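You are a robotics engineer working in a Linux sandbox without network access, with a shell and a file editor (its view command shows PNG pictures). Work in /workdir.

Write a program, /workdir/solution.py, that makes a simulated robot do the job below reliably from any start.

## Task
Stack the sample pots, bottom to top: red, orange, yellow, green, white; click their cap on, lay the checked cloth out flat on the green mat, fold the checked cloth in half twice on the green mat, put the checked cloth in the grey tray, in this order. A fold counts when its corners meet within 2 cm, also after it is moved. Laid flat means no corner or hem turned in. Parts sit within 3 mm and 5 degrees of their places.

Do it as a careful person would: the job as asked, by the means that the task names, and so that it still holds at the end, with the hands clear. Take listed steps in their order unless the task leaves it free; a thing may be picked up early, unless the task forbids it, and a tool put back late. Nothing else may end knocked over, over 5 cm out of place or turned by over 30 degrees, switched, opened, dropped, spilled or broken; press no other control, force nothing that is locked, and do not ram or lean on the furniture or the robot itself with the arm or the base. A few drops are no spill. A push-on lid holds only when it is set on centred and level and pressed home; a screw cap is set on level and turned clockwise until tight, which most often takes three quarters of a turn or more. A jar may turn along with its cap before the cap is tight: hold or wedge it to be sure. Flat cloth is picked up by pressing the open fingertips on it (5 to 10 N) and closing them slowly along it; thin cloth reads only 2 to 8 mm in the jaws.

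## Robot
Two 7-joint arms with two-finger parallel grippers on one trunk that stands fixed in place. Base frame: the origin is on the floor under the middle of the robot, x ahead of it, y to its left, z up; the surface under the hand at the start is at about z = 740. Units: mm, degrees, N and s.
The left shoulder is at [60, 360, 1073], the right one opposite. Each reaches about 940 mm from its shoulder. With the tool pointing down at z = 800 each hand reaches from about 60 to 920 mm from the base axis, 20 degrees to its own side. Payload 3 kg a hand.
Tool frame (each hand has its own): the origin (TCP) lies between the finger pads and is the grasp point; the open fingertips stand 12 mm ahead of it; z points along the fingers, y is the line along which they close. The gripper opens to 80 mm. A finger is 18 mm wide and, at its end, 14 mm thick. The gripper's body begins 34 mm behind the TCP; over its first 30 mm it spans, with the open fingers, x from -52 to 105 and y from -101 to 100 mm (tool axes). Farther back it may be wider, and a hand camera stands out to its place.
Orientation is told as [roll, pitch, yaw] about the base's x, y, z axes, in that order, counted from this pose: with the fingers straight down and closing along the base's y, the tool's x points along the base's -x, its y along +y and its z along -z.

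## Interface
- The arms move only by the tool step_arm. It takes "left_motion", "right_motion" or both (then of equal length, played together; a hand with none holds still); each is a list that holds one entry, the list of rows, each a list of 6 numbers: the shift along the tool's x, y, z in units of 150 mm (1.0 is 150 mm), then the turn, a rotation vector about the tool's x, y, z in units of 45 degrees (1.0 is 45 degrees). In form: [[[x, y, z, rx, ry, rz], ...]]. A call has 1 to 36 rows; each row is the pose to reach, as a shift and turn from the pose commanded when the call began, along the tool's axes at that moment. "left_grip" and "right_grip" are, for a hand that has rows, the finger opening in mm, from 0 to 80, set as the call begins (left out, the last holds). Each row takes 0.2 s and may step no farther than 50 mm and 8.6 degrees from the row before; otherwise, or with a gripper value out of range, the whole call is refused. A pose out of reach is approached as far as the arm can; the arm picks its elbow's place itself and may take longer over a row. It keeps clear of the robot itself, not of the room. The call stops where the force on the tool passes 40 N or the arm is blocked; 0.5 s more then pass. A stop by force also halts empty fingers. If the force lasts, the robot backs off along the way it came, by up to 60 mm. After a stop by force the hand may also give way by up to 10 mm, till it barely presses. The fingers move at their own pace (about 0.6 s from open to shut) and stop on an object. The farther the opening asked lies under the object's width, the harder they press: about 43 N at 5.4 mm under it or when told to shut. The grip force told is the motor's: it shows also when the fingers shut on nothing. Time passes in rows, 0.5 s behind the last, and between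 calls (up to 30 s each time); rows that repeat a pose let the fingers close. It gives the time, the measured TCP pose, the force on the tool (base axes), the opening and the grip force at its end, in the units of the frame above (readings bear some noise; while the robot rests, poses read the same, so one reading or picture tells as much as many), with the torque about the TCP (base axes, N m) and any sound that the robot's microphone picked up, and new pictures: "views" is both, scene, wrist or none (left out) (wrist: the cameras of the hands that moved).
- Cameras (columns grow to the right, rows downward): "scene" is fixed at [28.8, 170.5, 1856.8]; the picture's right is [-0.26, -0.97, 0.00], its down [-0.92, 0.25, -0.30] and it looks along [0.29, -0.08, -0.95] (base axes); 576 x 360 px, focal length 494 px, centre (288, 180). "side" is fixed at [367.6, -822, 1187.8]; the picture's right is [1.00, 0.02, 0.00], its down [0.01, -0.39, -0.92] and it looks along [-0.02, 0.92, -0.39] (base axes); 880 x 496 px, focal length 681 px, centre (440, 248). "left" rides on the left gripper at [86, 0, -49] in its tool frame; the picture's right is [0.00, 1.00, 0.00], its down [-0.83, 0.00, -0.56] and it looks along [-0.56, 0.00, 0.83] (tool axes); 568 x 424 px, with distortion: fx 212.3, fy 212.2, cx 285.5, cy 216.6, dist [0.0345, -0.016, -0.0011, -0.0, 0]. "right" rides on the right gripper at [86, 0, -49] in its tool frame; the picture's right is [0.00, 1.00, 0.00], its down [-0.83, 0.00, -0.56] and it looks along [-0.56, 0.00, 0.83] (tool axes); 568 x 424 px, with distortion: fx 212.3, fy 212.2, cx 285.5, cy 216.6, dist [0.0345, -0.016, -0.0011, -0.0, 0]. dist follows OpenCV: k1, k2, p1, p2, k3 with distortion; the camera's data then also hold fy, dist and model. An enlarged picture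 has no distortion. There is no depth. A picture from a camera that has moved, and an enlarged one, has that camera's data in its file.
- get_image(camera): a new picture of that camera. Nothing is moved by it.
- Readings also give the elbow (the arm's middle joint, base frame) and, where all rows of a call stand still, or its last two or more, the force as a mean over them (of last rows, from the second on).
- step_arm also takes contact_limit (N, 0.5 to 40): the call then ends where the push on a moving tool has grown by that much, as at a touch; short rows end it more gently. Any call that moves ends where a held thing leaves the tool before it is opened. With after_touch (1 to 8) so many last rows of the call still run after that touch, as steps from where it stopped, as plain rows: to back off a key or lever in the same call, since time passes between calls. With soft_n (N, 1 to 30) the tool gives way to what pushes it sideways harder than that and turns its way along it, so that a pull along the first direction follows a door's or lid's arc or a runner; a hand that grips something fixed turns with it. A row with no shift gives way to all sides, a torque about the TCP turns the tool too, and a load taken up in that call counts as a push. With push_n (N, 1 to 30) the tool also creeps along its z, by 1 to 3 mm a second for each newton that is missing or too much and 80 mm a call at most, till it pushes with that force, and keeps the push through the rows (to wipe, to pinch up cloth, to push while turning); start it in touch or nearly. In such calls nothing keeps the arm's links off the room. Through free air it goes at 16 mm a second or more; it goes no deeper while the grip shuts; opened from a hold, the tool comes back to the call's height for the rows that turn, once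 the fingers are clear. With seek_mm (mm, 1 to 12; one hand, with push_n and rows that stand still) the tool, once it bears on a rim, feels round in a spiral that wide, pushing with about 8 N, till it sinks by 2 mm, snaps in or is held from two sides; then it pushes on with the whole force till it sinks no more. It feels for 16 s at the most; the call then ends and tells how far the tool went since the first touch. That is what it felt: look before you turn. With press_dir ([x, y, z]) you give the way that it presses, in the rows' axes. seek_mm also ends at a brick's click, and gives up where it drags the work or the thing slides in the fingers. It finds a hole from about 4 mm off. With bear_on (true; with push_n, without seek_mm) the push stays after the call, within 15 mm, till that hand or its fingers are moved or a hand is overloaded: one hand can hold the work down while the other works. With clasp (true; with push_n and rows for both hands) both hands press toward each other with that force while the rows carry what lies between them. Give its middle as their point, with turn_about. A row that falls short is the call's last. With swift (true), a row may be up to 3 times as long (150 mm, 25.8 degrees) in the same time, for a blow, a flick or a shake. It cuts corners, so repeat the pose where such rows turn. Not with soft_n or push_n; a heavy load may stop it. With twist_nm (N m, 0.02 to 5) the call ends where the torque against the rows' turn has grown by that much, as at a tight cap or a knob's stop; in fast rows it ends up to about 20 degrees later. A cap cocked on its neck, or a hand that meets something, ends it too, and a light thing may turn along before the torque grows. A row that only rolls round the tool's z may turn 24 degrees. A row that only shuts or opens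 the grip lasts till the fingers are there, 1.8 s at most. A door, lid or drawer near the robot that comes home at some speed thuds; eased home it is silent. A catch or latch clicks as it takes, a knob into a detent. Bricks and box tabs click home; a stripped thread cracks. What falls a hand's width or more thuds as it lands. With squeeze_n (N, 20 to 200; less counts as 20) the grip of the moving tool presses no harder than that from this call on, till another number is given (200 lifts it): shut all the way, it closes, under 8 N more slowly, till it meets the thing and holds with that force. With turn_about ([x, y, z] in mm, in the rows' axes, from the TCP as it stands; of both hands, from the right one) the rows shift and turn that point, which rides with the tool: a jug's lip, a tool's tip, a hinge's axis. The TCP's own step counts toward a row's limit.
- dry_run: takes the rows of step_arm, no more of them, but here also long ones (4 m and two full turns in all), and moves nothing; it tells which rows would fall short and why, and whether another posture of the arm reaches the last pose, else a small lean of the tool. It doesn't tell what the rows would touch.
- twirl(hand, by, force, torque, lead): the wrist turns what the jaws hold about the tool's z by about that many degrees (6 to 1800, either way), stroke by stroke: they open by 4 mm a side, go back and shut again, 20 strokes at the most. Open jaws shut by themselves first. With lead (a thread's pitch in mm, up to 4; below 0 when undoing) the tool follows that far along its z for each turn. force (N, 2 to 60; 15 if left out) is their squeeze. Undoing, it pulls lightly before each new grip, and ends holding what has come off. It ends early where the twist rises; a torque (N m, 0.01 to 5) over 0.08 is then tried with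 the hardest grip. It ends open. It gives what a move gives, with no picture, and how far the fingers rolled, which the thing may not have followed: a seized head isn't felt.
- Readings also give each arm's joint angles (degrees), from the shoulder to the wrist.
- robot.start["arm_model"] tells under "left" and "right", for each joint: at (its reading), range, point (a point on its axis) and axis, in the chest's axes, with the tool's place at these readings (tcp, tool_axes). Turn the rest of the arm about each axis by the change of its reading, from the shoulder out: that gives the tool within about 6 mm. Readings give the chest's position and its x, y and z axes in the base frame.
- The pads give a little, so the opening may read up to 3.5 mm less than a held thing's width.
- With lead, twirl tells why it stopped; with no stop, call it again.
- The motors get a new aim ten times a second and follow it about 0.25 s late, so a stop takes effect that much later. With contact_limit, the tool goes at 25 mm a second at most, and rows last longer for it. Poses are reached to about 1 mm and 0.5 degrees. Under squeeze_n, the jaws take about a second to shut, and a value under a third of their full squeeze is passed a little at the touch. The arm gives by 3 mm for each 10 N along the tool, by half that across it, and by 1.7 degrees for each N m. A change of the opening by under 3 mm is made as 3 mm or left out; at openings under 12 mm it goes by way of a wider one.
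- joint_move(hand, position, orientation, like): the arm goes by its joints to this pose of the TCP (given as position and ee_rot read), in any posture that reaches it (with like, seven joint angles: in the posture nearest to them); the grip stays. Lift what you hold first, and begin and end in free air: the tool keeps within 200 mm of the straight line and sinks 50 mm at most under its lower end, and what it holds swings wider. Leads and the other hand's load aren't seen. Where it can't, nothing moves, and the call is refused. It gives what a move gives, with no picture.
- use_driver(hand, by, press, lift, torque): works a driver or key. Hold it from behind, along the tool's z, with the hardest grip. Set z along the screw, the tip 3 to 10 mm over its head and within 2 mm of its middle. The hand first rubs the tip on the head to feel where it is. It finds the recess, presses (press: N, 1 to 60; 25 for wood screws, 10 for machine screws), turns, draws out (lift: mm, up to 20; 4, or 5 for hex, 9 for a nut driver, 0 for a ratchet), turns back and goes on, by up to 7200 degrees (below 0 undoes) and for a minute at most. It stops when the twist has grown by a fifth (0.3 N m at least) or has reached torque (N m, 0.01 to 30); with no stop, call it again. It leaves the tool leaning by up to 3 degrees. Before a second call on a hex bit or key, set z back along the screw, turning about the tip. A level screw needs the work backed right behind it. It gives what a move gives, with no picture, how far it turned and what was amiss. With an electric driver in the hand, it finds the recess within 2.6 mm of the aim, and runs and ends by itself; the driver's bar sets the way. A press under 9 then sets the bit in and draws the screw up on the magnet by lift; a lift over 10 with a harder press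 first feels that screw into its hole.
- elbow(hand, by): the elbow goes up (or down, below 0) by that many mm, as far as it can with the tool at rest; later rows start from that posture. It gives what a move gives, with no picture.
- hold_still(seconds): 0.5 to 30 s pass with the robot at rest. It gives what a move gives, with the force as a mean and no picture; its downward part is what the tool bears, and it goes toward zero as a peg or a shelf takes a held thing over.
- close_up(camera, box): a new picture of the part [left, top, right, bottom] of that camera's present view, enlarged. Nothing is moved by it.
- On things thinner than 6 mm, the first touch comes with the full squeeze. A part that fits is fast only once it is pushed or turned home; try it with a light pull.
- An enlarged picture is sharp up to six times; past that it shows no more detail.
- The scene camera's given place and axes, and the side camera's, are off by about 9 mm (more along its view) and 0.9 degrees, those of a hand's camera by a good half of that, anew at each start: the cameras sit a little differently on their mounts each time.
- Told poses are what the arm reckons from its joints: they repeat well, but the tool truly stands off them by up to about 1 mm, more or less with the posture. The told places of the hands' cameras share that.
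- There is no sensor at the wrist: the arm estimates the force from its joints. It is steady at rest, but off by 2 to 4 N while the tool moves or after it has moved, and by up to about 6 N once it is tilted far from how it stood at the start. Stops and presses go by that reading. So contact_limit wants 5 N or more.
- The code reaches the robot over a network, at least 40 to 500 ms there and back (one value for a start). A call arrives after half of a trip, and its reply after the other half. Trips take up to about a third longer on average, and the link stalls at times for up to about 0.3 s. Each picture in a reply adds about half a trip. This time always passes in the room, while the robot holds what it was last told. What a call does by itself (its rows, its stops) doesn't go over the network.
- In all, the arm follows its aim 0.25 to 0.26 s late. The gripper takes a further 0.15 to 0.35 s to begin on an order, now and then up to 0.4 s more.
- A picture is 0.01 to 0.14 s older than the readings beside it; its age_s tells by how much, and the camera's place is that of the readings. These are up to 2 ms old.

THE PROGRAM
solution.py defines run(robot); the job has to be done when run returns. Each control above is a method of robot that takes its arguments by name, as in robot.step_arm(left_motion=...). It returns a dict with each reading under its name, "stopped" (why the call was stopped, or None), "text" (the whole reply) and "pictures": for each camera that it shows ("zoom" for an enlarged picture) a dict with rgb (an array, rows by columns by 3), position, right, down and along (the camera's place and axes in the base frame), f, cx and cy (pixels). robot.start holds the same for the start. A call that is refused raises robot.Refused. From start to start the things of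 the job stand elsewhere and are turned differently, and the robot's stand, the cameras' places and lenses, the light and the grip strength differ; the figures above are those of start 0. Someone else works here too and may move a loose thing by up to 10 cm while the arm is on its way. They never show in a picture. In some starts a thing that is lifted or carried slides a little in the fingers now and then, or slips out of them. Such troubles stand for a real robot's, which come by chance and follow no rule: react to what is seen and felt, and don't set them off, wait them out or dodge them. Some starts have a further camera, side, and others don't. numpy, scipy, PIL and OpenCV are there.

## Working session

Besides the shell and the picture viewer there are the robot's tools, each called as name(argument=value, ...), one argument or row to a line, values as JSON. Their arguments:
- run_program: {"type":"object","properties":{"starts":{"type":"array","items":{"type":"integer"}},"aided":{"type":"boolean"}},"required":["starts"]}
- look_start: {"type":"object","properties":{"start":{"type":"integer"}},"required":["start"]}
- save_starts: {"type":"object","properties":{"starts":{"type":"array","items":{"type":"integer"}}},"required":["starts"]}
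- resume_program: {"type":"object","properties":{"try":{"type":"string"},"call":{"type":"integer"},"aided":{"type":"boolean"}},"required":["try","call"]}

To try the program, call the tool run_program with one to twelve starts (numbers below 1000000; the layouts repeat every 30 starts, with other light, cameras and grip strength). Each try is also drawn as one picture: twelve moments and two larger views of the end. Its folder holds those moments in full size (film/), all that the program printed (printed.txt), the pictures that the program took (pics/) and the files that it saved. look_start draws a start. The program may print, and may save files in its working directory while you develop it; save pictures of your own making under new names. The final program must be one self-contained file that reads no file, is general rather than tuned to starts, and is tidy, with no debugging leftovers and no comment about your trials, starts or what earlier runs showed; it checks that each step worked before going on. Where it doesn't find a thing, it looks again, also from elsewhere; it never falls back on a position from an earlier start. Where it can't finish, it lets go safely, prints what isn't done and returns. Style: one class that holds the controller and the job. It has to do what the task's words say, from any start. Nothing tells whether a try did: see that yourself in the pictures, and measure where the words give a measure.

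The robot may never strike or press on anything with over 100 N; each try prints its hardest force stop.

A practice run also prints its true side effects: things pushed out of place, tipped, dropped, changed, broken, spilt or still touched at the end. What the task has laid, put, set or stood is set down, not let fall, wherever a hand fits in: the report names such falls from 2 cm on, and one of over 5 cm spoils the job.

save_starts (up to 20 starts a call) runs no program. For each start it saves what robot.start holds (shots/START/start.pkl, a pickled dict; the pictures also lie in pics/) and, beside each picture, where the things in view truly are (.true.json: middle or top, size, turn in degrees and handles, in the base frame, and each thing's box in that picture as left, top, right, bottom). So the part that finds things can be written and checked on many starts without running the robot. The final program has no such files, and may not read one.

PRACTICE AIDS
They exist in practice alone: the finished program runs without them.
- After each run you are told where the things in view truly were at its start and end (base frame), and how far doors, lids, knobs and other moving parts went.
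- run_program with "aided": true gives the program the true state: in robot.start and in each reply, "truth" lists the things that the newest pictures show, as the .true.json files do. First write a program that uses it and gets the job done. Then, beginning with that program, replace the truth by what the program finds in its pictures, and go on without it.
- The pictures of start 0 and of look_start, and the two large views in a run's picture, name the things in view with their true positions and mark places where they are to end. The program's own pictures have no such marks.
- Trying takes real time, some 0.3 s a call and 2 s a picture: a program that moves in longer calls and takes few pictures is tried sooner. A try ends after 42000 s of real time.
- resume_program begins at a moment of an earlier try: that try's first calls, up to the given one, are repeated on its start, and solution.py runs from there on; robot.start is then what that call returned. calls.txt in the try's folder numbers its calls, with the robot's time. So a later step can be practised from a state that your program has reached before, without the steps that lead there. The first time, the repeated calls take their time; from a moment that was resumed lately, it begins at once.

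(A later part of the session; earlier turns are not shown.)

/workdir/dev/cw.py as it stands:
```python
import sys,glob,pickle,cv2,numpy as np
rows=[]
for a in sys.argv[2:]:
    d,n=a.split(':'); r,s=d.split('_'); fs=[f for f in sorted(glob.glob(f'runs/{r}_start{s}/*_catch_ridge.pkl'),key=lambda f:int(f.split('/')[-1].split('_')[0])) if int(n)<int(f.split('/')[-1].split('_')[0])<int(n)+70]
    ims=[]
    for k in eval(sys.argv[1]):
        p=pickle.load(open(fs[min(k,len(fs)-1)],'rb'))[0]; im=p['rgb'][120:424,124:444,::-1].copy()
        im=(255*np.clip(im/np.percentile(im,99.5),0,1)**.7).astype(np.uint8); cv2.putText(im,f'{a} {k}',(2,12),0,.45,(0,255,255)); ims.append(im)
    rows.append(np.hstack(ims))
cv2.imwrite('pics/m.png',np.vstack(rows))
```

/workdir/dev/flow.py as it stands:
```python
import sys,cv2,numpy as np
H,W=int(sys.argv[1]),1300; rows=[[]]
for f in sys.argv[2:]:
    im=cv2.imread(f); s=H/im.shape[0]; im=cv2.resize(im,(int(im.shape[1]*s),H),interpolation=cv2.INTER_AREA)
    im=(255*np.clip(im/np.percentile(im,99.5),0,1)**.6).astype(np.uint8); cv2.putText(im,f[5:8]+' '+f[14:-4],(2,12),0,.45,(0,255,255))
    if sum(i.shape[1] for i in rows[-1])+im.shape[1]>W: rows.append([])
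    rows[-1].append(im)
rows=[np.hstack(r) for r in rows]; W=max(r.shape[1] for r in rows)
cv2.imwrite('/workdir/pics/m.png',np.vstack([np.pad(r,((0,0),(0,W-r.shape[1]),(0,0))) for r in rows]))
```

run_program(
  starts=[256,257,258,259,270,271,272,273,274,275,277,278],
  aided=true,
)

```text
start 256: the program ran to its end; ended at 1013 s after 534 calls; force stops 1, the hardest at 46 N; side effects: none; picture: runs/169_start256/film.png
truly, at the start (base frame, mm): red sample pot middle [397.0, -31.0, 760.0], turned -163.0 degrees; orange sample pot middle [289.0, -220.0, 760.0], turned -153.0 degrees; yellow sample pot middle [384.0, -217.0, 760.0], turned -90.0 degrees; green sample pot middle [391.0, -137.0, 760.0], turned -91.0 degrees; white sample pot middle [282.0, -48.0, 760.0], turned 66.0 degrees; black pot cap middle [309.0, -134.0, 748.0], turned 173.0 degrees; checked cloth middle [507.0, 256.0, 763.0], its own corners [[469.0, 210.0, 741.0], [535.0, 159.0, 741.0], [453.0, 227.0, 758.0], [422.0, 380.0, 741.0]], 19% lying open; green mat top [498.0, 295.0, 740.0], turned -90.0 degrees; grey tray top [573.0, -145.0, 744.0], turned -90.0 degrees; grey tray middle [573.0, -145.0, 755.0], turned -90.0 degrees
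truly, at the end (base frame, mm): red sample pot middle [753.0, -217.0, 760.0], turned 145.0 degrees; orange sample pot middle [753.0, -216.0, 794.0], turned 157.0 degrees; yellow sample pot middle [753.0, -216.0, 828.0], turned -171.0 degrees; green sample pot middle [753.0, -216.0, 862.0], turned -141.0 degrees; white sample pot middle [754.0, -215.0, 896.0], turned 16.0 degrees; black pot cap middle [754.0, -215.0, 919.0], turned 123.0 degrees; checked cloth middle [567.0, -156.0, 747.0], its own corners [[475.0, -61.0, 747.0], [477.0, -67.0, 751.0], [484.0, -58.0, 759.0], [482.0, -58.0, 745.0]], 26% lying open; green mat top [498.0, 295.0, 740.0], turned -90.0 degrees; grey tray top [573.0, -145.0, 744.0], turned -90.0 degrees; grey tray middle [573.0, -145.0, 755.0], turned -90.0 degrees; yellow t-shirt middle [392.0, 744.0, 770.0], its own corners (two of the hem, then the upper outer ends) [[314.0, 765.0, 742.0], [380.0, 716.0, 744.0], [379.0, 659.0, 741.0], [337.0, 834.0, 741.0]], the middle of its top edge [490.0, 720.0, 749.0], 17% lying open

start 257: the program ran to its end; ended at 704 s after 418 calls; force stops 0; side effects: none; picture: runs/169_start257/film.png
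truly, at the start (base frame, mm): red sample pot middle [358.0, 24.0, 760.0], turned 55.0 degrees; orange sample pot middle [312.0, -261.0, 760.0], turned -86.0 degrees; yellow sample pot middle [401.0, -260.0, 760.0], turned 1.0 degrees; green sample pot middle [390.0, -76.0, 760.0], turned 138.0 degrees; white sample pot middle [299.0, -64.0, 760.0], turned 115.0 degrees; black pot cap middle [351.0, -174.0, 748.0], turned 33.0 degrees; checked cloth middle [454.0, 192.0, 763.0], its own corners [[422.0, 160.0, 741.0], [488.0, 89.0, 752.0], [403.0, 173.0, 741.0], [408.0, 360.0, 741.0]], 18% lying open; green mat top [498.0, 245.0, 740.0], turned -90.0 degrees; grey tray top [573.0, -195.0, 744.0], turned -90.0 degrees; grey tray middle [573.0, -195.0, 755.0], turned -90.0 degrees
truly, at the end (base frame, mm): red sample pot middle [754.0, -266.0, 760.0], turned 5.0 degrees; orange sample pot middle [754.0, -267.0, 794.0], turned -136.0 degrees; yellow sample pot middle [755.0, -267.0, 828.0], turned -48.0 degrees; green sample pot middle [755.0, -267.0, 862.0], turned 106.0 degrees; white sample pot middle [755.0, -267.0, 896.0], turned 65.0 degrees; black pot cap middle [755.0, -267.0, 919.0], turned -21.0 degrees; checked cloth middle [583.0, -194.0, 748.0], its own corners [[508.0, -86.0, 750.0], [510.0, -87.0, 756.0], [517.0, -85.0, 756.0], [516.0, -86.0, 747.0]], 26% lying open; green mat top [498.0, 245.0, 740.0], turned -90.0 degrees; grey tray top [573.0, -195.0, 744.0], turned -90.0 degrees; grey tray middle [573.0, -195.0, 755.0], turned -90.0 degrees; yellow t-shirt middle [391.0, 695.0, 770.0], its own corners (two of the hem, then the upper outer ends) [[314.0, 716.0, 742.0], [380.0, 666.0, 744.0], [379.0, 609.0, 741.0], [336.0, 784.0, 741.0]], the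 middle of its top edge [490.0, 670.0, 749.0], 17% lying open

start 258: the program ran to its end; ended at 857 s after 459 calls; force stops 0; side effects: none; picture: runs/169_start258/film.png
truly, at the start (base frame, mm): red sample pot middle [409.0, -18.0, 760.0], turned -89.0 degrees; orange sample pot middle [302.0, -277.0, 760.0], turned -150.0 degrees; yellow sample pot middle [396.0, -226.0, 760.0], turned 165.0 degrees; green sample pot middle [368.0, -137.0, 760.0], turned -38.0 degrees; white sample pot middle [307.0, -9.0, 760.0], turned -45.0 degrees; black pot cap middle [274.0, -120.0, 748.0], turned 140.0 degrees; checked cloth middle [413.0, 290.0, 766.0], its own corners [[378.0, 261.0, 741.0], [457.0, 184.0, 741.0], [371.0, 227.0, 756.0], [360.0, 468.0, 741.0]], 18% lying open; green mat top [498.0, 295.0, 740.0], turned -90.0 degrees; grey tray top [573.0, -145.0, 744.0], turned -90.0 degrees; grey tray middle [573.0, -145.0, 755.0], turned -90.0 degrees; yellow t-shirt middle [392.0, 744.0, 770.0], its own corners (two of the hem, then the upper outer ends) [[314.0, 765.0, 742.0], [380.0, 716.0, 744.0], [379.0, 659.0, 741.0], [337.0, 834.0, 741.0]], the middle of its top edge [490.0, 720.0, 749.0], 17% lying open
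truly, at the end (base frame, mm): red sample pot middle [751.0, -217.0, 760.0], turned -139.0 degrees; orange sample pot middle [752.0, -217.0, 794.0], turned 160.0 degrees; yellow sample pot middle [752.0, -216.0, 828.0], turned 119.0 degrees; green sample pot middle [753.0, -216.0, 862.0], turned -88.0 degrees; white sample pot middle [752.0, -216.0, 896.0], turned -95.0 degrees; black pot cap middle [752.0, -216.0, 919.0], turned 89.0 degrees; checked cloth middle [580.0, -148.0, 748.0], its own corners [[515.0, -39.0, 745.0], [515.0, -43.0, 757.0], [505.0, -41.0, 748.0], [508.0, -40.0, 747.0]], 25% lying open; green mat top [498.0, 295.0, 740.0], turned -90.0 degrees; grey tray top [573.0, -145.0, 744.0], turned -90.0 degrees; grey tray middle [573.0, -145.0, 755.0], turned -90.0 degrees; yellow t-shirt middle [392.0, 744.0, 770.0], its own corners (two of the hem, then the upper outer ends) [[314.0, 765.0, 742.0], [380.0, 716.0, 744.0], [379.0, 659.0, 741.0], [337.0, 834.0, 741.0]], the middle of its top edge [490.0, 720.0, 749.0], 17% lying open

start 259: the program ran to its end; ended at 1192 s after 652 calls; force stops 0; side effects: none; picture: runs/169_start259/film.png
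truly, at the start (base frame, mm): red sample pot middle [381.0, 46.0, 760.0], turned -79.0 degrees; orange sample pot middle [320.0, -136.0, 760.0], turned -97.0 degrees; yellow sample pot middle [410.0, -118.0, 760.0], turned 92.0 degrees; green sample pot middle [381.0, -33.0, 760.0], turned -94.0 degrees; white sample pot middle [299.0, 30.0, 760.0], turned 19.0 degrees; black pot cap middle [305.0, -48.0, 748.0], turned -99.0 degrees; checked cloth middle [419.0, 318.0, 766.0], its own corners [[392.0, 267.0, 741.0], [475.0, 218.0, 742.0], [384.0, 277.0, 785.0], [322.0, 428.0, 741.0]], 16% lying open; green mat top [498.0, 395.0, 740.0], turned -90.0 degrees; grey tray top [573.0, -45.0, 744.0], turned -90.0 degrees; grey tray middle [573.0, -45.0, 755.0], turned -90.0 degrees
truly, at the end (base frame, mm): red sample pot middle [751.0, -117.0, 760.0], turned -84.0 degrees; orange sample pot middle [751.0, -118.0, 794.0], turned -147.0 degrees; yellow sample pot middle [751.0, -118.0, 828.0], turned 42.0 degrees; green sample pot middle [750.0, -117.0, 862.0], turned -145.0 degrees; white sample pot middle [751.0, -117.0, 896.0], turned -1.0 degrees; black pot cap middle [751.0, -117.0, 919.0], turned -149.0 degrees; checked cloth middle [582.0, -48.0, 748.0], its own corners [[509.0, 57.0, 751.0], [509.0, 58.0, 745.0], [514.0, 60.0, 745.0], [515.0, 58.0, 758.0]], 26% lying open; green mat top [498.0, 395.0, 740.0], turned -90.0 degrees; grey tray top [573.0, -45.0, 744.0], turned -90.0 degrees; grey tray middle [573.0, -45.0, 755.0], turned -90.0 degrees; yellow t-shirt middle [391.0, 845.0, 770.0], its own corners (two of the hem, then the upper outer ends) [[314.0, 866.0, 742.0], [380.0, 816.0, 744.0], [379.0, 759.0, 741.0], [336.0, 934.0, 741.0]], the middle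 of its top edge [490.0, 820.0, 749.0], 17% lying open

start 270: the program ran to its end; ended at 1311 s after 611 calls; force stops 3, the hardest at 56 N; side effects: none; picture: runs/169_start270/film.png
truly, at the start (base frame, mm): red sample pot middle [400.0, -55.0, 760.0], turned -60.0 degrees; orange sample pot middle [297.0, -209.0, 760.0], turned -106.0 degrees; yellow sample pot middle [383.0, -254.0, 760.0], turned -173.0 degrees; green sample pot middle [391.0, -165.0, 760.0], turned -12.0 degrees; white sample pot middle [306.0, -25.0, 760.0], turned -89.0 degrees; black pot cap middle [299.0, -120.0, 748.0], turned -164.0 degrees; checked cloth middle [446.0, 252.0, 763.0], its own corners [[419.0, 197.0, 741.0], [489.0, 141.0, 741.0], [401.0, 228.0, 800.0], [364.0, 399.0, 741.0]], 19% lying open; green mat top [498.0, 295.0, 740.0], turned -90.0 degrees; grey tray top [573.0, -145.0, 744.0], turned -90.0 degrees; grey tray middle [573.0, -145.0, 755.0], turned -90.0 degrees
truly, at the end (base frame, mm): red sample pot middle [752.0, -215.0, 760.0], turned -110.0 degrees; orange sample pot middle [751.0, -214.0, 794.0], turned -156.0 degrees; yellow sample pot middle [751.0, -215.0, 828.0], turned 138.0 degrees; green sample pot middle [751.0, -215.0, 862.0], turned -62.0 degrees; white sample pot middle [752.0, -215.0, 896.0], turned -138.0 degrees; black pot cap middle [752.0, -215.0, 919.0], turned 146.0 degrees; checked cloth middle [466.0, 273.0, 742.0], its own corners [[297.0, 63.0, 741.0], [641.0, 74.0, 741.0], [636.0, 481.0, 748.0], [294.0, 464.0, 745.0]], 98% lying open; green mat top [498.0, 295.0, 740.0], turned -90.0 degrees; grey tray top [573.0, -145.0, 744.0], turned -90.0 degrees; grey tray middle [573.0, -145.0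, 755.0], turned -90.0 degrees; yellow t-shirt middle [392.0, 744.0, 770.0], its own corners (two of the hem, then the upper outer ends) [[314.0, 765.0, 742.0], [380.0, 716.0, 744.0], [379.0, 659.0, 741.0], [337.0, 834.0, 741.0]], the middle of its top edge [490.0, 720.0, 749.0], 17% lying open
Stopped, because practice time is over. Not done: laying out and folding the cloth, and putting it in the tray.

start 271: the program ran to its end; ended at 703 s after 412 calls; force stops 0; side effects: none; picture: runs/169_start271/film.png
truly, at the start (base frame, mm): red sample pot middle [408.0, -1.0, 760.0], turned -73.0 degrees; orange sample pot middle [286.0, -239.0, 760.0], turned -174.0 degrees; yellow sample pot middle [363.0, -256.0, 760.0], turned 92.0 degrees; green sample pot middle [403.0, -148.0, 760.0], turned -98.0 degrees; white sample pot middle [304.0, -26.0, 760.0], turned -91.0 degrees; black pot cap middle [321.0, -100.0, 748.0], turned -170.0 degrees; checked cloth middle [503.0, 198.0, 765.0], its own corners [[478.0, 144.0, 742.0], [548.0, 99.0, 743.0], [448.0, 193.0, 741.0], [447.0, 354.0, 741.0]], 17% lying open; green mat top [498.0, 295.0, 740.0], turned -90.0 degrees; grey tray top [573.0, -145.0, 744.0], turned -90.0 degrees; grey tray middle [573.0, -145.0, 755.0], turned -90.0 degrees
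truly, at the end (base frame, mm): red sample pot middle [751.0, -213.0, 760.0], turned -129.0 degrees; orange sample pot middle [752.0, -213.0, 794.0], turned 137.0 degrees; yellow sample pot middle [752.0, -213.0, 828.0], turned 42.0 degrees; green sample pot middle [751.0, -213.0, 862.0], turned -147.0 degrees; white sample pot middle [751.0, -213.0, 896.0], turned -112.0 degrees; black pot cap middle [751.0, -213.0, 919.0], turned 140.0 degrees; checked cloth middle [584.0, -149.0, 748.0], its own corners [[510.0, -41.0, 755.0], [513.0, -40.0, 748.0], [519.0, -40.0, 745.0], [520.0, -48.0, 764.0]], 26% lying open; green mat top [498.0, 295.0, 740.0], turned -90.0 degrees; grey tray top [573.0, -145.0, 744.0], turned -90.0 degrees; grey tray middle [573.0, -145.0, 755.0], turned -90.0 degrees; yellow t-shirt middle [392.0, 744.0, 770.0], its own corners (two of the hem, then the upper outer ends) [[314.0, 765.0, 742.0], [380.0, 716.0, 744.0], [379.0, 659.0, 741.0], [337.0, 834.0, 741.0]], the middle of its top edge [490.0, 720.0, 749.0], 17% lying open

start 272: the program ran to its end; ended at 1321 s after 715 calls; force stops 0; side effects: none; picture: runs/169_start272/film.png
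truly, at the start (base frame, mm): red sample pot middle [412.0, -65.0, 760.0], turned -89.0 degrees; orange sample pot middle [296.0, -201.0, 760.0], turned 169.0 degrees; yellow sample pot middle [384.0, -217.0, 760.0], turned -98.0 degrees; green sample pot middle [394.0, -142.0, 760.0], turned -94.0 degrees; white sample pot middle [321.0, -20.0, 760.0], turned 100.0 degrees; black pot cap middle [318.0, -118.0, 748.0], turned -10.0 degrees; checked cloth middle [439.0, 298.0, 764.0], its own corners [[417.0, 273.0, 741.0], [472.0, 198.0, 742.0], [375.0, 268.0, 753.0], [394.0, 464.0, 742.0]], 16% lying open; green mat top [498.0, 295.0, 740.0], turned -90.0 degrees; grey tray top [573.0, -145.0, 744.0], turned -90.0 degrees; grey tray middle [573.0, -145.0, 755.0], turned -90.0 degrees; yellow t-shirt middle [391.0, 745.0, 770.0], its own corners (two of the hem, then the upper outer ends) [[314.0, 766.0, 742.0], [380.0, 716.0, 744.0], [379.0, 659.0, 741.0], [336.0, 834.0, 741.0]], the middle of its top edge [490.0, 720.0, 749.0], 17% lying open
truly, at the end (base frame, mm): red sample pot middle [752.0, -216.0, 760.0], turned -169.0 degrees; orange sample pot middle [752.0, -216.0, 794.0], turned 120.0 degrees; yellow sample pot middle [751.0, -216.0, 828.0], turned -150.0 degrees; green sample pot middle [751.0, -215.0, 862.0], turned -144.0 degrees; white sample pot middle [751.0, -215.0, 896.0], turned 50.0 degrees; black pot cap middle [751.0, -215.0, 919.0], turned -162.0 degrees; checked cloth middle [435.0, 236.0, 752.0], its own corners [[332.0, 338.0, 749.0], [468.0, 380.0, 746.0], [405.0, 22.0, 741.0], [586.0, 152.0, 741.0]], 35% lying open; green mat top [498.0, 295.0, 740.0], turned -90.0 degrees; grey tray top [573.0, -145.0, 744.0], turned -90.0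 degrees; grey tray middle [573.0, -145.0, 755.0], turned -90.0 degrees; yellow t-shirt middle [391.0, 745.0, 770.0], its own corners (two of the hem, then the upper outer ends) [[314.0, 766.0, 742.0], [380.0, 716.0, 744.0], [379.0, 659.0, 741.0], [336.0, 834.0, 741.0]], the middle of its top edge [490.0, 720.0, 749.0], 17% lying open
Stopped, because practice time is over. Not done: laying out and folding the cloth, and putting it in the tray.

start 273: the program ran to its end; ended at 1282 s after 736 calls; force stops 3, the hardest at 52 N; side effects: none; picture: runs/169_start273/film.png
truly, at the start (base frame, mm): red sample pot middle [404.0, -155.0, 760.0], turned -146.0 degrees; orange sample pot middle [307.0, -307.0, 760.0], turned 158.0 degrees; yellow sample pot middle [388.0, -306.0, 760.0], turned -86.0 degrees; green sample pot middle [391.0, -233.0, 760.0], turned -90.0 degrees; white sample pot middle [314.0, -147.0, 760.0], turned 46.0 degrees; black pot cap middle [311.0, -230.0, 748.0], turned 179.0 degrees; checked cloth middle [459.0, 93.0, 766.0], its own corners [[442.0, 54.0, 741.0], [490.0, -5.0, 743.0], [411.0, 74.0, 766.0], [412.0, 249.0, 741.0]], 16% lying open; green mat top [498.0, 195.0, 740.0], turned -90.0 degrees; grey tray top [573.0, -245.0, 744.0], turned -90.0 degrees; grey tray middle [573.0, -245.0, 755.0], turned -90.0 degrees
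truly, at the end (base frame, mm): red sample pot middle [753.0, -316.0, 760.0], turned 134.0 degrees; orange sample pot middle [753.0, -316.0, 794.0], turned 108.0 degrees; yellow sample pot middle [754.0, -316.0, 828.0], turned -91.0 degrees; green sample pot middle [754.0, -315.0, 862.0], turned -140.0 degrees; white sample pot middle [754.0, -315.0, 896.0], turned 26.0 degrees; black pot cap middle [754.0, -315.0, 919.0], turned 129.0 degrees; checked cloth middle [421.0, 208.0, 751.0], its own corners [[449.0, 44.0, 756.0], [602.0, 154.0, 754.0], [500.0, 162.0, 741.0], [341.0, 401.0, 750.0]], 27% lying open; green mat top [498.0, 195.0, 740.0], turned -90.0 degrees; grey tray top [573.0, -245.0, 744.0], turned -90.0 degrees; grey tray middle [573.0, -245.0, 755.0], turned -90.0 degrees; yellow t-shirt middle [392.0, 644.0, 770.0], its own corners (two of the hem, then the upper outer ends) [[314.0, 665.0, 742.0], [380.0, 616.0, 744.0], [379.0, 559.0, 741.0], [337.0, 734.0, 741.0]], the middle of its top edge [490.0, 620.0, 749.0], 17% lying open
Stopped, because practice time is over. Not done: laying out and folding the cloth, and putting it in the tray.

start 274: the program ran to its end; ended at 971 s after 484 calls; force stops 0; side effects: none; picture: runs/169_start274/film.png
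truly, at the start (base frame, mm): red sample pot middle [393.0, -17.0, 760.0], turned -90.0 degrees; orange sample pot middle [301.0, -220.0, 760.0], turned -89.0 degrees; yellow sample pot middle [399.0, -243.0, 760.0], turned -93.0 degrees; green sample pot middle [400.0, -159.0, 760.0], turned -92.0 degrees; white sample pot middle [317.0, -58.0, 760.0], turned -88.0 degrees; black pot cap middle [308.0, -146.0, 748.0], turned -6.0 degrees; checked cloth middle [466.0, 302.0, 764.0], its own corners [[439.0, 266.0, 741.0], [498.0, 190.0, 741.0], [420.0, 298.0, 790.0], [443.0, 476.0, 741.0]], 18% lying open; green mat top [498.0, 295.0, 740.0], turned -90.0 degrees; grey tray top [573.0, -145.0, 744.0], turned -90.0 degrees; grey tray middle [573.0, -145.0, 755.0], turned -90.0 degrees
truly, at the end (base frame, mm): red sample pot middle [752.0, -216.0, 760.0], turned -140.0 degrees; orange sample pot middle [752.0, -216.0, 794.0], turned -139.0 degrees; yellow sample pot middle [752.0, -215.0, 828.0], turned -113.0 degrees; green sample pot middle [751.0, -215.0, 862.0], turned -142.0 degrees; white sample pot middle [752.0, -215.0, 896.0], turned -138.0 degrees; black pot cap middle [752.0, -215.0, 919.0], turned -57.0 degrees; checked cloth middle [584.0, -144.0, 748.0], its own corners [[511.0, -35.0, 752.0], [515.0, -35.0, 750.0], [521.0, -34.0, 745.0], [524.0, -38.0, 752.0]], 25% lying open; green mat top [498.0, 295.0, 740.0], turned -90.0 degrees; grey tray top [573.0, -145.0, 744.0], turned -90.0 degrees; grey tray middle [573.0, -145.0, 755.0], turned -90.0 degrees; yellow t-shirt middle [392.0, 744.0, 770.0], its own corners (two of the hem, then the upper outer ends) [[314.0, 765.0, 742.0], [380.0, 716.0, 744.0], [379.0, 659.0, 741.0], [337.0, 834.0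, 741.0]], the middle of its top edge [490.0, 720.0, 749.0], 17% lying open

start 275: the program ran to its end; ended at 1298 s after 707 calls; force stops 0; side effects: none; picture: runs/169_start275/film.png
truly, at the start (base frame, mm): red sample pot middle [391.0, -14.0, 760.0], turned 168.0 degrees; orange sample pot middle [322.0, -239.0, 760.0], turned -19.0 degrees; yellow sample pot middle [408.0, -247.0, 760.0], turned -89.0 degrees; green sample pot middle [407.0, -95.0, 760.0], turned -73.0 degrees; white sample pot middle [297.0, -32.0, 760.0], turned 74.0 degrees; black pot cap middle [328.0, -135.0, 748.0], turned 13.0 degrees; checked cloth middle [473.0, 310.0, 764.0], its own corners [[437.0, 271.0, 741.0], [506.0, 219.0, 747.0], [414.0, 277.0, 744.0], [383.0, 428.0, 741.0]], 18% lying open; green mat top [498.0, 295.0, 740.0], turned -90.0 degrees; grey tray top [573.0, -145.0, 744.0], turned -90.0 degrees; grey tray middle [573.0, -145.0, 755.0], turned -90.0 degrees
truly, at the end (base frame, mm): red sample pot middle [753.0, -216.0, 760.0], turned 147.0 degrees; orange sample pot middle [753.0, -217.0, 794.0], turned -70.0 degrees; yellow sample pot middle [753.0, -217.0, 828.0], turned -139.0 degrees; green sample pot middle [753.0, -218.0, 862.0], turned -123.0 degrees; white sample pot middle [753.0, -218.0, 896.0], turned 23.0 degrees; black pot cap middle [753.0, -218.0, 919.0], turned -37.0 degrees; checked cloth middle [419.0, 160.0, 744.0], its own corners [[314.0, 246.0, 742.0], [350.0, 270.0, 743.0], [356.0, 273.0, 742.0], [350.0, 258.0, 758.0]], 28% lying open; green mat top [498.0, 295.0, 740.0], turned -90.0 degrees; grey tray top [573.0, -145.0, 744.0], turned -90.0 degrees; grey tray middle [573.0, -145.0, 755.0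], turned -90.0 degrees; yellow t-shirt middle [391.0, 745.0, 770.0], its own corners (two of the hem, then the upper outer ends) [[314.0, 766.0, 742.0], [380.0, 716.0, 744.0], [379.0, 659.0, 741.0], [336.0, 834.0, 741.0]], the middle of its top edge [490.0, 720.0, 749.0], 17% lying open
Stopped, because practice time is over. Not done: laying out and folding the cloth, and putting it in the tray.

start 277: the program ran to its end; ended at 942 s after 460 calls; force stops 0; side effects: none; picture: runs/169_start277/film.png
truly, at the start (base frame, mm): red sample pot middle [394.0, 50.0, 760.0], turned 6.0 degrees; orange sample pot middle [303.0, -157.0, 760.0], turned -87.0 degrees; yellow sample pot middle [383.0, -128.0, 760.0], turned -92.0 degrees; green sample pot middle [397.0, -49.0, 760.0], turned 36.0 degrees; white sample pot middle [307.0, 37.0, 760.0], turned -125.0 degrees; black pot cap middle [302.0, -61.0, 748.0], turned 5.0 degrees; checked cloth middle [445.0, 388.0, 763.0], its own corners [[411.0, 348.0, 741.0], [492.0, 271.0, 744.0], [400.0, 348.0, 741.0], [386.0, 559.0, 743.0]], 19% lying open; green mat top [498.0, 395.0, 740.0], turned -90.0 degrees; grey tray top [573.0, -45.0, 744.0], turned -90.0 degrees; grey tray middle [573.0, -45.0, 755.0], turned -90.0 degrees; yellow t-shirt middle [391.0, 845.0, 770.0], its own corners (two of the hem, then the upper outer ends) [[314.0, 866.0, 742.0], [380.0, 816.0, 744.0], [379.0, 759.0, 741.0], [336.0, 934.0, 741.0]], the middle of its top edge [490.0, 820.0, 749.0], 17% lying open
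truly, at the end (base frame, mm): red sample pot middle [752.0, -116.0, 760.0], turned -43.0 degrees; orange sample pot middle [753.0, -117.0, 794.0], turned -137.0 degrees; yellow sample pot middle [752.0, -117.0, 828.0], turned -172.0 degrees; green sample pot middle [751.0, -116.0, 862.0], turned -14.0 degrees; white sample pot middle [751.0, -117.0, 896.0], turned -175.0 degrees; black pot cap middle [751.0, -117.0, 919.0], turned -45.0 degrees; checked cloth middle [579.0, -43.0, 748.0], its own corners [[505.0, 63.0, 756.0], [506.0, 64.0, 751.0], [515.0, 66.0, 745.0], [517.0, 60.0, 763.0]], 26% lying open; green mat top [498.0, 395.0, 740.0], turned -90.0 degrees; grey tray top [573.0, -45.0, 744.0], turned -90.0 degrees; grey tray middle [573.0, -45.0, 755.0], turned -90.0 degrees; yellow t-shirt middle [391.0, 845.0, 770.0], its own corners (two of the hem, then the upper outer ends) [[314.0, 866.0, 742.0], [380.0, 816.0, 744.0], [379.0, 759.0, 741.0], [336.0, 934.0, 741.0]], the middle of its top edge [490.0, 820.0, 749.0], 17% lying open

start 278: the program ran to its end; ended at 1267 s after 634 calls; force stops 0; side effects: none; picture: runs/169_start278/film.png
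truly, at the start (base frame, mm): red sample pot middle [397.0, 17.0, 760.0], turned -23.0 degrees; orange sample pot middle [322.0, -185.0, 760.0], turned -80.0 degrees; yellow sample pot middle [404.0, -174.0, 760.0], turned 61.0 degrees; green sample pot middle [391.0, -77.0, 760.0], turned -114.0 degrees; white sample pot middle [302.0, 39.0, 760.0], turned -103.0 degrees; black pot cap middle [299.0, -55.0, 748.0], turned -153.0 degrees; checked cloth middle [486.0, 278.0, 764.0], its own corners [[459.0, 250.0, 741.0], [525.0, 181.0, 741.0], [432.0, 258.0, 772.0], [423.0, 429.0, 741.0]], 17% lying open; green mat top [498.0, 345.0, 740.0], turned -90.0 degrees; grey tray top [573.0, -95.0, 744.0], turned -90.0 degrees; grey tray middle [573.0, -95.0, 755.0], turned -90.0 degrees; yellow t-shirt middle [391.0, 795.0, 770.0], its own corners (two of the hem, then the upper outer ends) [[314.0, 816.0, 742.0], [380.0, 766.0, 744.0], [379.0, 709.0, 741.0], [336.0, 884.0, 741.0]], the middle of its top edge [490.0, 770.0, 749.0], 17% lying open
truly, at the end (base frame, mm): red sample pot middle [754.0, -167.0, 760.0], turned -73.0 degrees; orange sample pot middle [754.0, -167.0, 794.0], turned -130.0 degrees; yellow sample pot middle [755.0, -166.0, 828.0], turned 11.0 degrees; green sample pot middle [754.0, -167.0, 862.0], turned -164.0 degrees; white sample pot middle [755.0, -167.0, 896.0], turned -153.0 degrees; black pot cap middle [755.0, -167.0, 919.0], turned 157.0 degrees; checked cloth middle [580.0, -97.0, 748.0], its own corners [[503.0, 4.0, 751.0], [505.0, 9.0, 745.0], [509.0, 11.0, 745.0], [511.0, 8.0, 756.0]], 25% lying open; green mat top [498.0, 345.0, 740.0], turned -90.0 degrees; grey tray top [573.0, -95.0, 744.0], turned -90.0 degrees;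 grey tray middle [573.0, -95.0, 755.0], turned -90.0 degrees; yellow t-shirt middle [391.0, 795.0, 770.0], its own corners (two of the hem, then the upper outer ends) [[314.0, 816.0, 742.0], [380.0, 766.0, 744.0], [379.0, 709.0, 741.0], [336.0, 884.0, 741.0]], the middle of its top edge [490.0, 770.0, 749.0], 17% lying open
```

```bash
cd /workdir; python3 dev/ev.py runs/169_* | sed -E 's/#[0-9]+uncurl:F[4-6][0-9] //g; s/\((98|99|100)\) //g' | cut -c1-900
```

```text
169_start256 #26! stopped in row 4 (right hand): the force o |#150 (19) fl cast#168 (40) (56) (48) sp481 (54) fl sp376 (87) lay#232 sp370 u u s s s lay#303 sp369 u u s s s insp#370 u insp#388 FOLD1#397 (51) sf5 sf6 FOLD2#434 (27 m17) sf12 s (27 m16) sf12 dr (27 m15) sf12 PUT#498 (26 m15) sf10 #530DONE 1006.3
169_start257 #90! the green part is not in the jaws |#151 (18) fl cast#169 (42) (60) (56) sp474 (69) tips#211 sp344 u u (97) s s insp#274 FOLD1#283 (51) sf6 sf3 FOLD2#320 (26 m13) sf12 s (26 m10) sf12 dr (26 m11) sf12 PUT#382 (26 m10) sf11 #414DONE 697.2
169_start258 |#142 (18) fl cast#175 (15) (28) sp382 (61) fl sp390 (93) lay#234 sp369 u u s s insp#297 u insp#315 FOLD1#324 (51) sf5 sf6 FOLD2#361 (26 m13) sf8 s (26 m14) sf7 dr (26 m14) sf8 PUT#423 (25 m13) sf5 #455DONE 851.0
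169_start259 |#128 (16) fl cast#146 (30) (40) sp389 (36 m14,25) fl sp436 (56) fl sp446 (36) fl cast#240 (37) sp481 (35) fl swap#270 sp367 (60) fl sp309 (90) fl sp377 (79) lay#340 sp369 u u s s lay#406 sp370 u u s s s dr insp#481 u insp#499 u FOLD1#517 #544hang_and_trail:OOR (51) sf4 sf5 FOLD2#554 (26 m14) sf10 s (26 m13) sf10 dr (26 m13) sf10 PUT#616 (26 m14) sf9 #648DONE 1185.3
169_start270 |#142 (19) fl cast#160 (31) (35) sp407 (26) fl sp396 (68) lay#218 sp369 u u insp#267 u insp#285 FOLD1#294 (51) sf5 sf5 FOLD2#331 #374! the ridge did not reach the left hand (20) shake_out#383 (16) fl cast#438 (25) (25) sp345 (59) fl sp318 (75) lay#496 sp368 u u (97) s s s s s insp#571 u u u #606GIVEUP practice time is over
169_start271 |#142 (17) fl cast#160 (44) sp482 (46) fl sp389 (88) lay#212 sp370 u u s insp#268 FOLD1#277 (51) sf4 sf5 FOLD2#314 (26 m16) sf9 s (26 m14) sf9 dr (25 m15) sf9 PUT#376 (26 m20) sf4 #408DONE 696.3
169_start272 #75carry_part:LEFT #75! stopped in row 4 (right hand): the held th #141! the cap part did not sink into its seat #145set_in_tray:LEFT #162! the cap part did not sink into its seat |#195 (16) fl cast#213 (25) (23) #227! no second corner came to lie open (24) fl cast#249 (24) (22) #263! no second corner came to lie open (23) fl cast#285 (35) sp480 (24) fl swap#315 #330hover:MEET #330hover:OOR sp271 (56) lay#354 sp368 (44) (44) fl cast#401 (47) (44) (44) sp385 (76) dr (75) lay#455 sp369 (97) u u s s s s dr insp#534 FOLD1#543 (51) sf6 sf3 FOLD2#580 (28 m48) shake_out#627 (37) fl cast#669 (31) (37) (42) sp354 #706GIVEUP practice time is over
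169_start273 #142survey:OOR |#166 (16) fl cast#184 (39) (55) (56) sp460 (63) fl sp420 (55) fl cast#262 (57) (43) sp481 (53) fl sp386 (88) lay#321 sp369 u u s s lay#388 sp368 (97) u u s s insp#451 u insp#469 FOLD1#478 (51) sf5 sf5 FOLD2#515 (26 m28) sf13 s (26 m25) sf13 dr (27 m25) sf13 PUT#579 (26 m31) FETCH#611 #640REDO 1107.0 (19) fl cast#658 (43) sp482 (45) fl sp376 (40) fl sp481 #727GIVEUP practice time is over
169_start274 |#142 (18) fl cast#160 (44) (55) sp481 (57) fl sp327 (91) fl sp365 (86) lay#240 sp369 (97) u u s s dr insp#311 u insp#329 u FOLD1#347 (51) sf4 sf6 FOLD2#384 (26 m14) sf6 s (26 m14) sf6 dr (26 m13) sf6 PUT#448 (25 m13) sf6 #480DONE 963.9
169_start275 |#142 (18) fl cast#160 (39) (33) sp408 (32) fl sp448 (55) fl cast#231 (43) (42) (31) (44) sp436 (63) fl sp476 (55) fl cast#315 (40) (42) (39) (40) sp445 (66) fl sp453 (47) fl cast#398 (36) (50) (33) sp483 (52) fl sp383 (93) lay#462 sp369 (97) u u s s lay#529 sp368 u u s dr insp#593 u insp#611 FOLD1#620 (51) sf4 sf3 FOLD2#657 #703GIVEUP practice time is over
169_start277 |#128 (19) fl cast#146 (41) (63) sp481 (56) fl sp330 (89) fl sp385 (88) dr (90) lay#238 sp369 u u s s insp#297 u insp#316 FOLD1#325 #352hang_and_trail:OOR (51) sf4 sf6 FOLD2#362 (26 m18) sf12 s (26 m16) sf12 dr (26 m16) sf12 PUT#424 (26 m19) sf7 #456DONE 934.6
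169_start278 |#128 (17) fl cast#146 (50) (65) sp480 (54) fl sp332 (95) fl sp379 (89) dr s s s s FOLD1#255 (47) shake_out#293 (36) fl cast#335 (42) (52) (39) (38) sp479 (53) fl sp368 (93) lay#405 sp369 u u s s s insp#472 u insp#490 FOLD1#499 (51) sf5 sf6 FOLD2#536 (26 m13) sf10 s (26 m13) sf10 dr (25 m12) sf10 PUT#598 (25 m12) sf5 #630DONE 1260.6
```

```bash
cd /workdir; cp -r src src_169; for d in runs/169_*; do echo -n "${d: -3} "; grep -A200 "DO fold_second" $d/log.txt | grep -E "drawn \[|ridge did|^jaws" | tr '\n' ' ' | sed 's/drawn//g' | cut -c1-250; echo; done; python3 dev/flow.py 190 runs/169_*/*_l.png runs/169_start27[0235]/*_r.png; cp pics/m.png pics/m2.png; python3 dev/cw.py '[0,1,3,5]' 169_270:331 169_272:580 169_273:515 169_275:657
```

```text
256  [ 6.2 13.2]  [ 9.  17.4]  [13.7 21.6]  [20.5 26.2]  [25.6 30.3]  [27.8 34.6]  [28.1 36.8] jaws 4.3 4.1 

257  [ 9.4 13. ]  [13.9 18.9]  [18.9 23.1]  [23.1 27.9]  [26.6 32.3]  [29.1 36.5] jaws 4.3 3.6 

258  [12.5 10.3]  [18.  13.7]  [22.4 18.1]  [26.7 22.4]  [30.2 25.9]  [33.  29.1] jaws 5.0 4.7 

259  [14.1 12. ]  [18.  15.6]  [21.4 18.4]  [23.9 20.8]  [27.1 24.1]  [30.7 28. ] jaws 4.8 3.6 

270  [1.3 6.1]  [1.8 7.9]  [1.8 8.3]  [1.6 9.2]  [ 1.7 10. ]  [ 0.8 12.2]  [-0.2 16.4]  [ 1.  14.2]  [ 2.8 12.1]  [ 4.8 16.9] SETBACK the ridge did not reach the left hand 

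271  [13.9  9.3]  [16.8 13.5]  [21.1 17.7]  [23.6 21.2]  [28.6 26.7]  [32.  29.9] jaws 4.3 3.8 

272  [10.4 11.9]  [13.9 15.4]  [16.4 18.4]  [22.5 23.5]  [28.9 26.8]  [32.  28.8] jaws 4.3 3.6 

273  [ 8.8 10.2]  [11.  13.1]  [14.4 16.7]  [16.2 20.1]  [18.7 23.8]  [21.7 28.1]  [24.8 33.2] jaws 5.5 1.9 

274  [14.2  7.7]  [17.8 11.7]  [21.5 15. ]  [24.9 18.6]  [29.6 22.1]  [33.7 25.4]  [39.4 26. ] jaws 5.6 4.3 

275  [16.5 13.3]  [20.1 15.1]  [24.2 17.1]  [27.5 16.9]  [32.1 16.6]  [39.1 15.1] jaws 3.6 4.0 

277  [13.8 12.4]  [18.  16.1]  [22.2 19.3]  [27.2 23. ]  [31.3 26.5]  [35.8 29.7] jaws 4.3 3.4 

278  [13.3  9.6]  [16.4 13.1]  [20.2 17.6]  [23.6 21.3]  [28.5 25.5]  [32.3 28.7] jaws 5.2 3.8 
```

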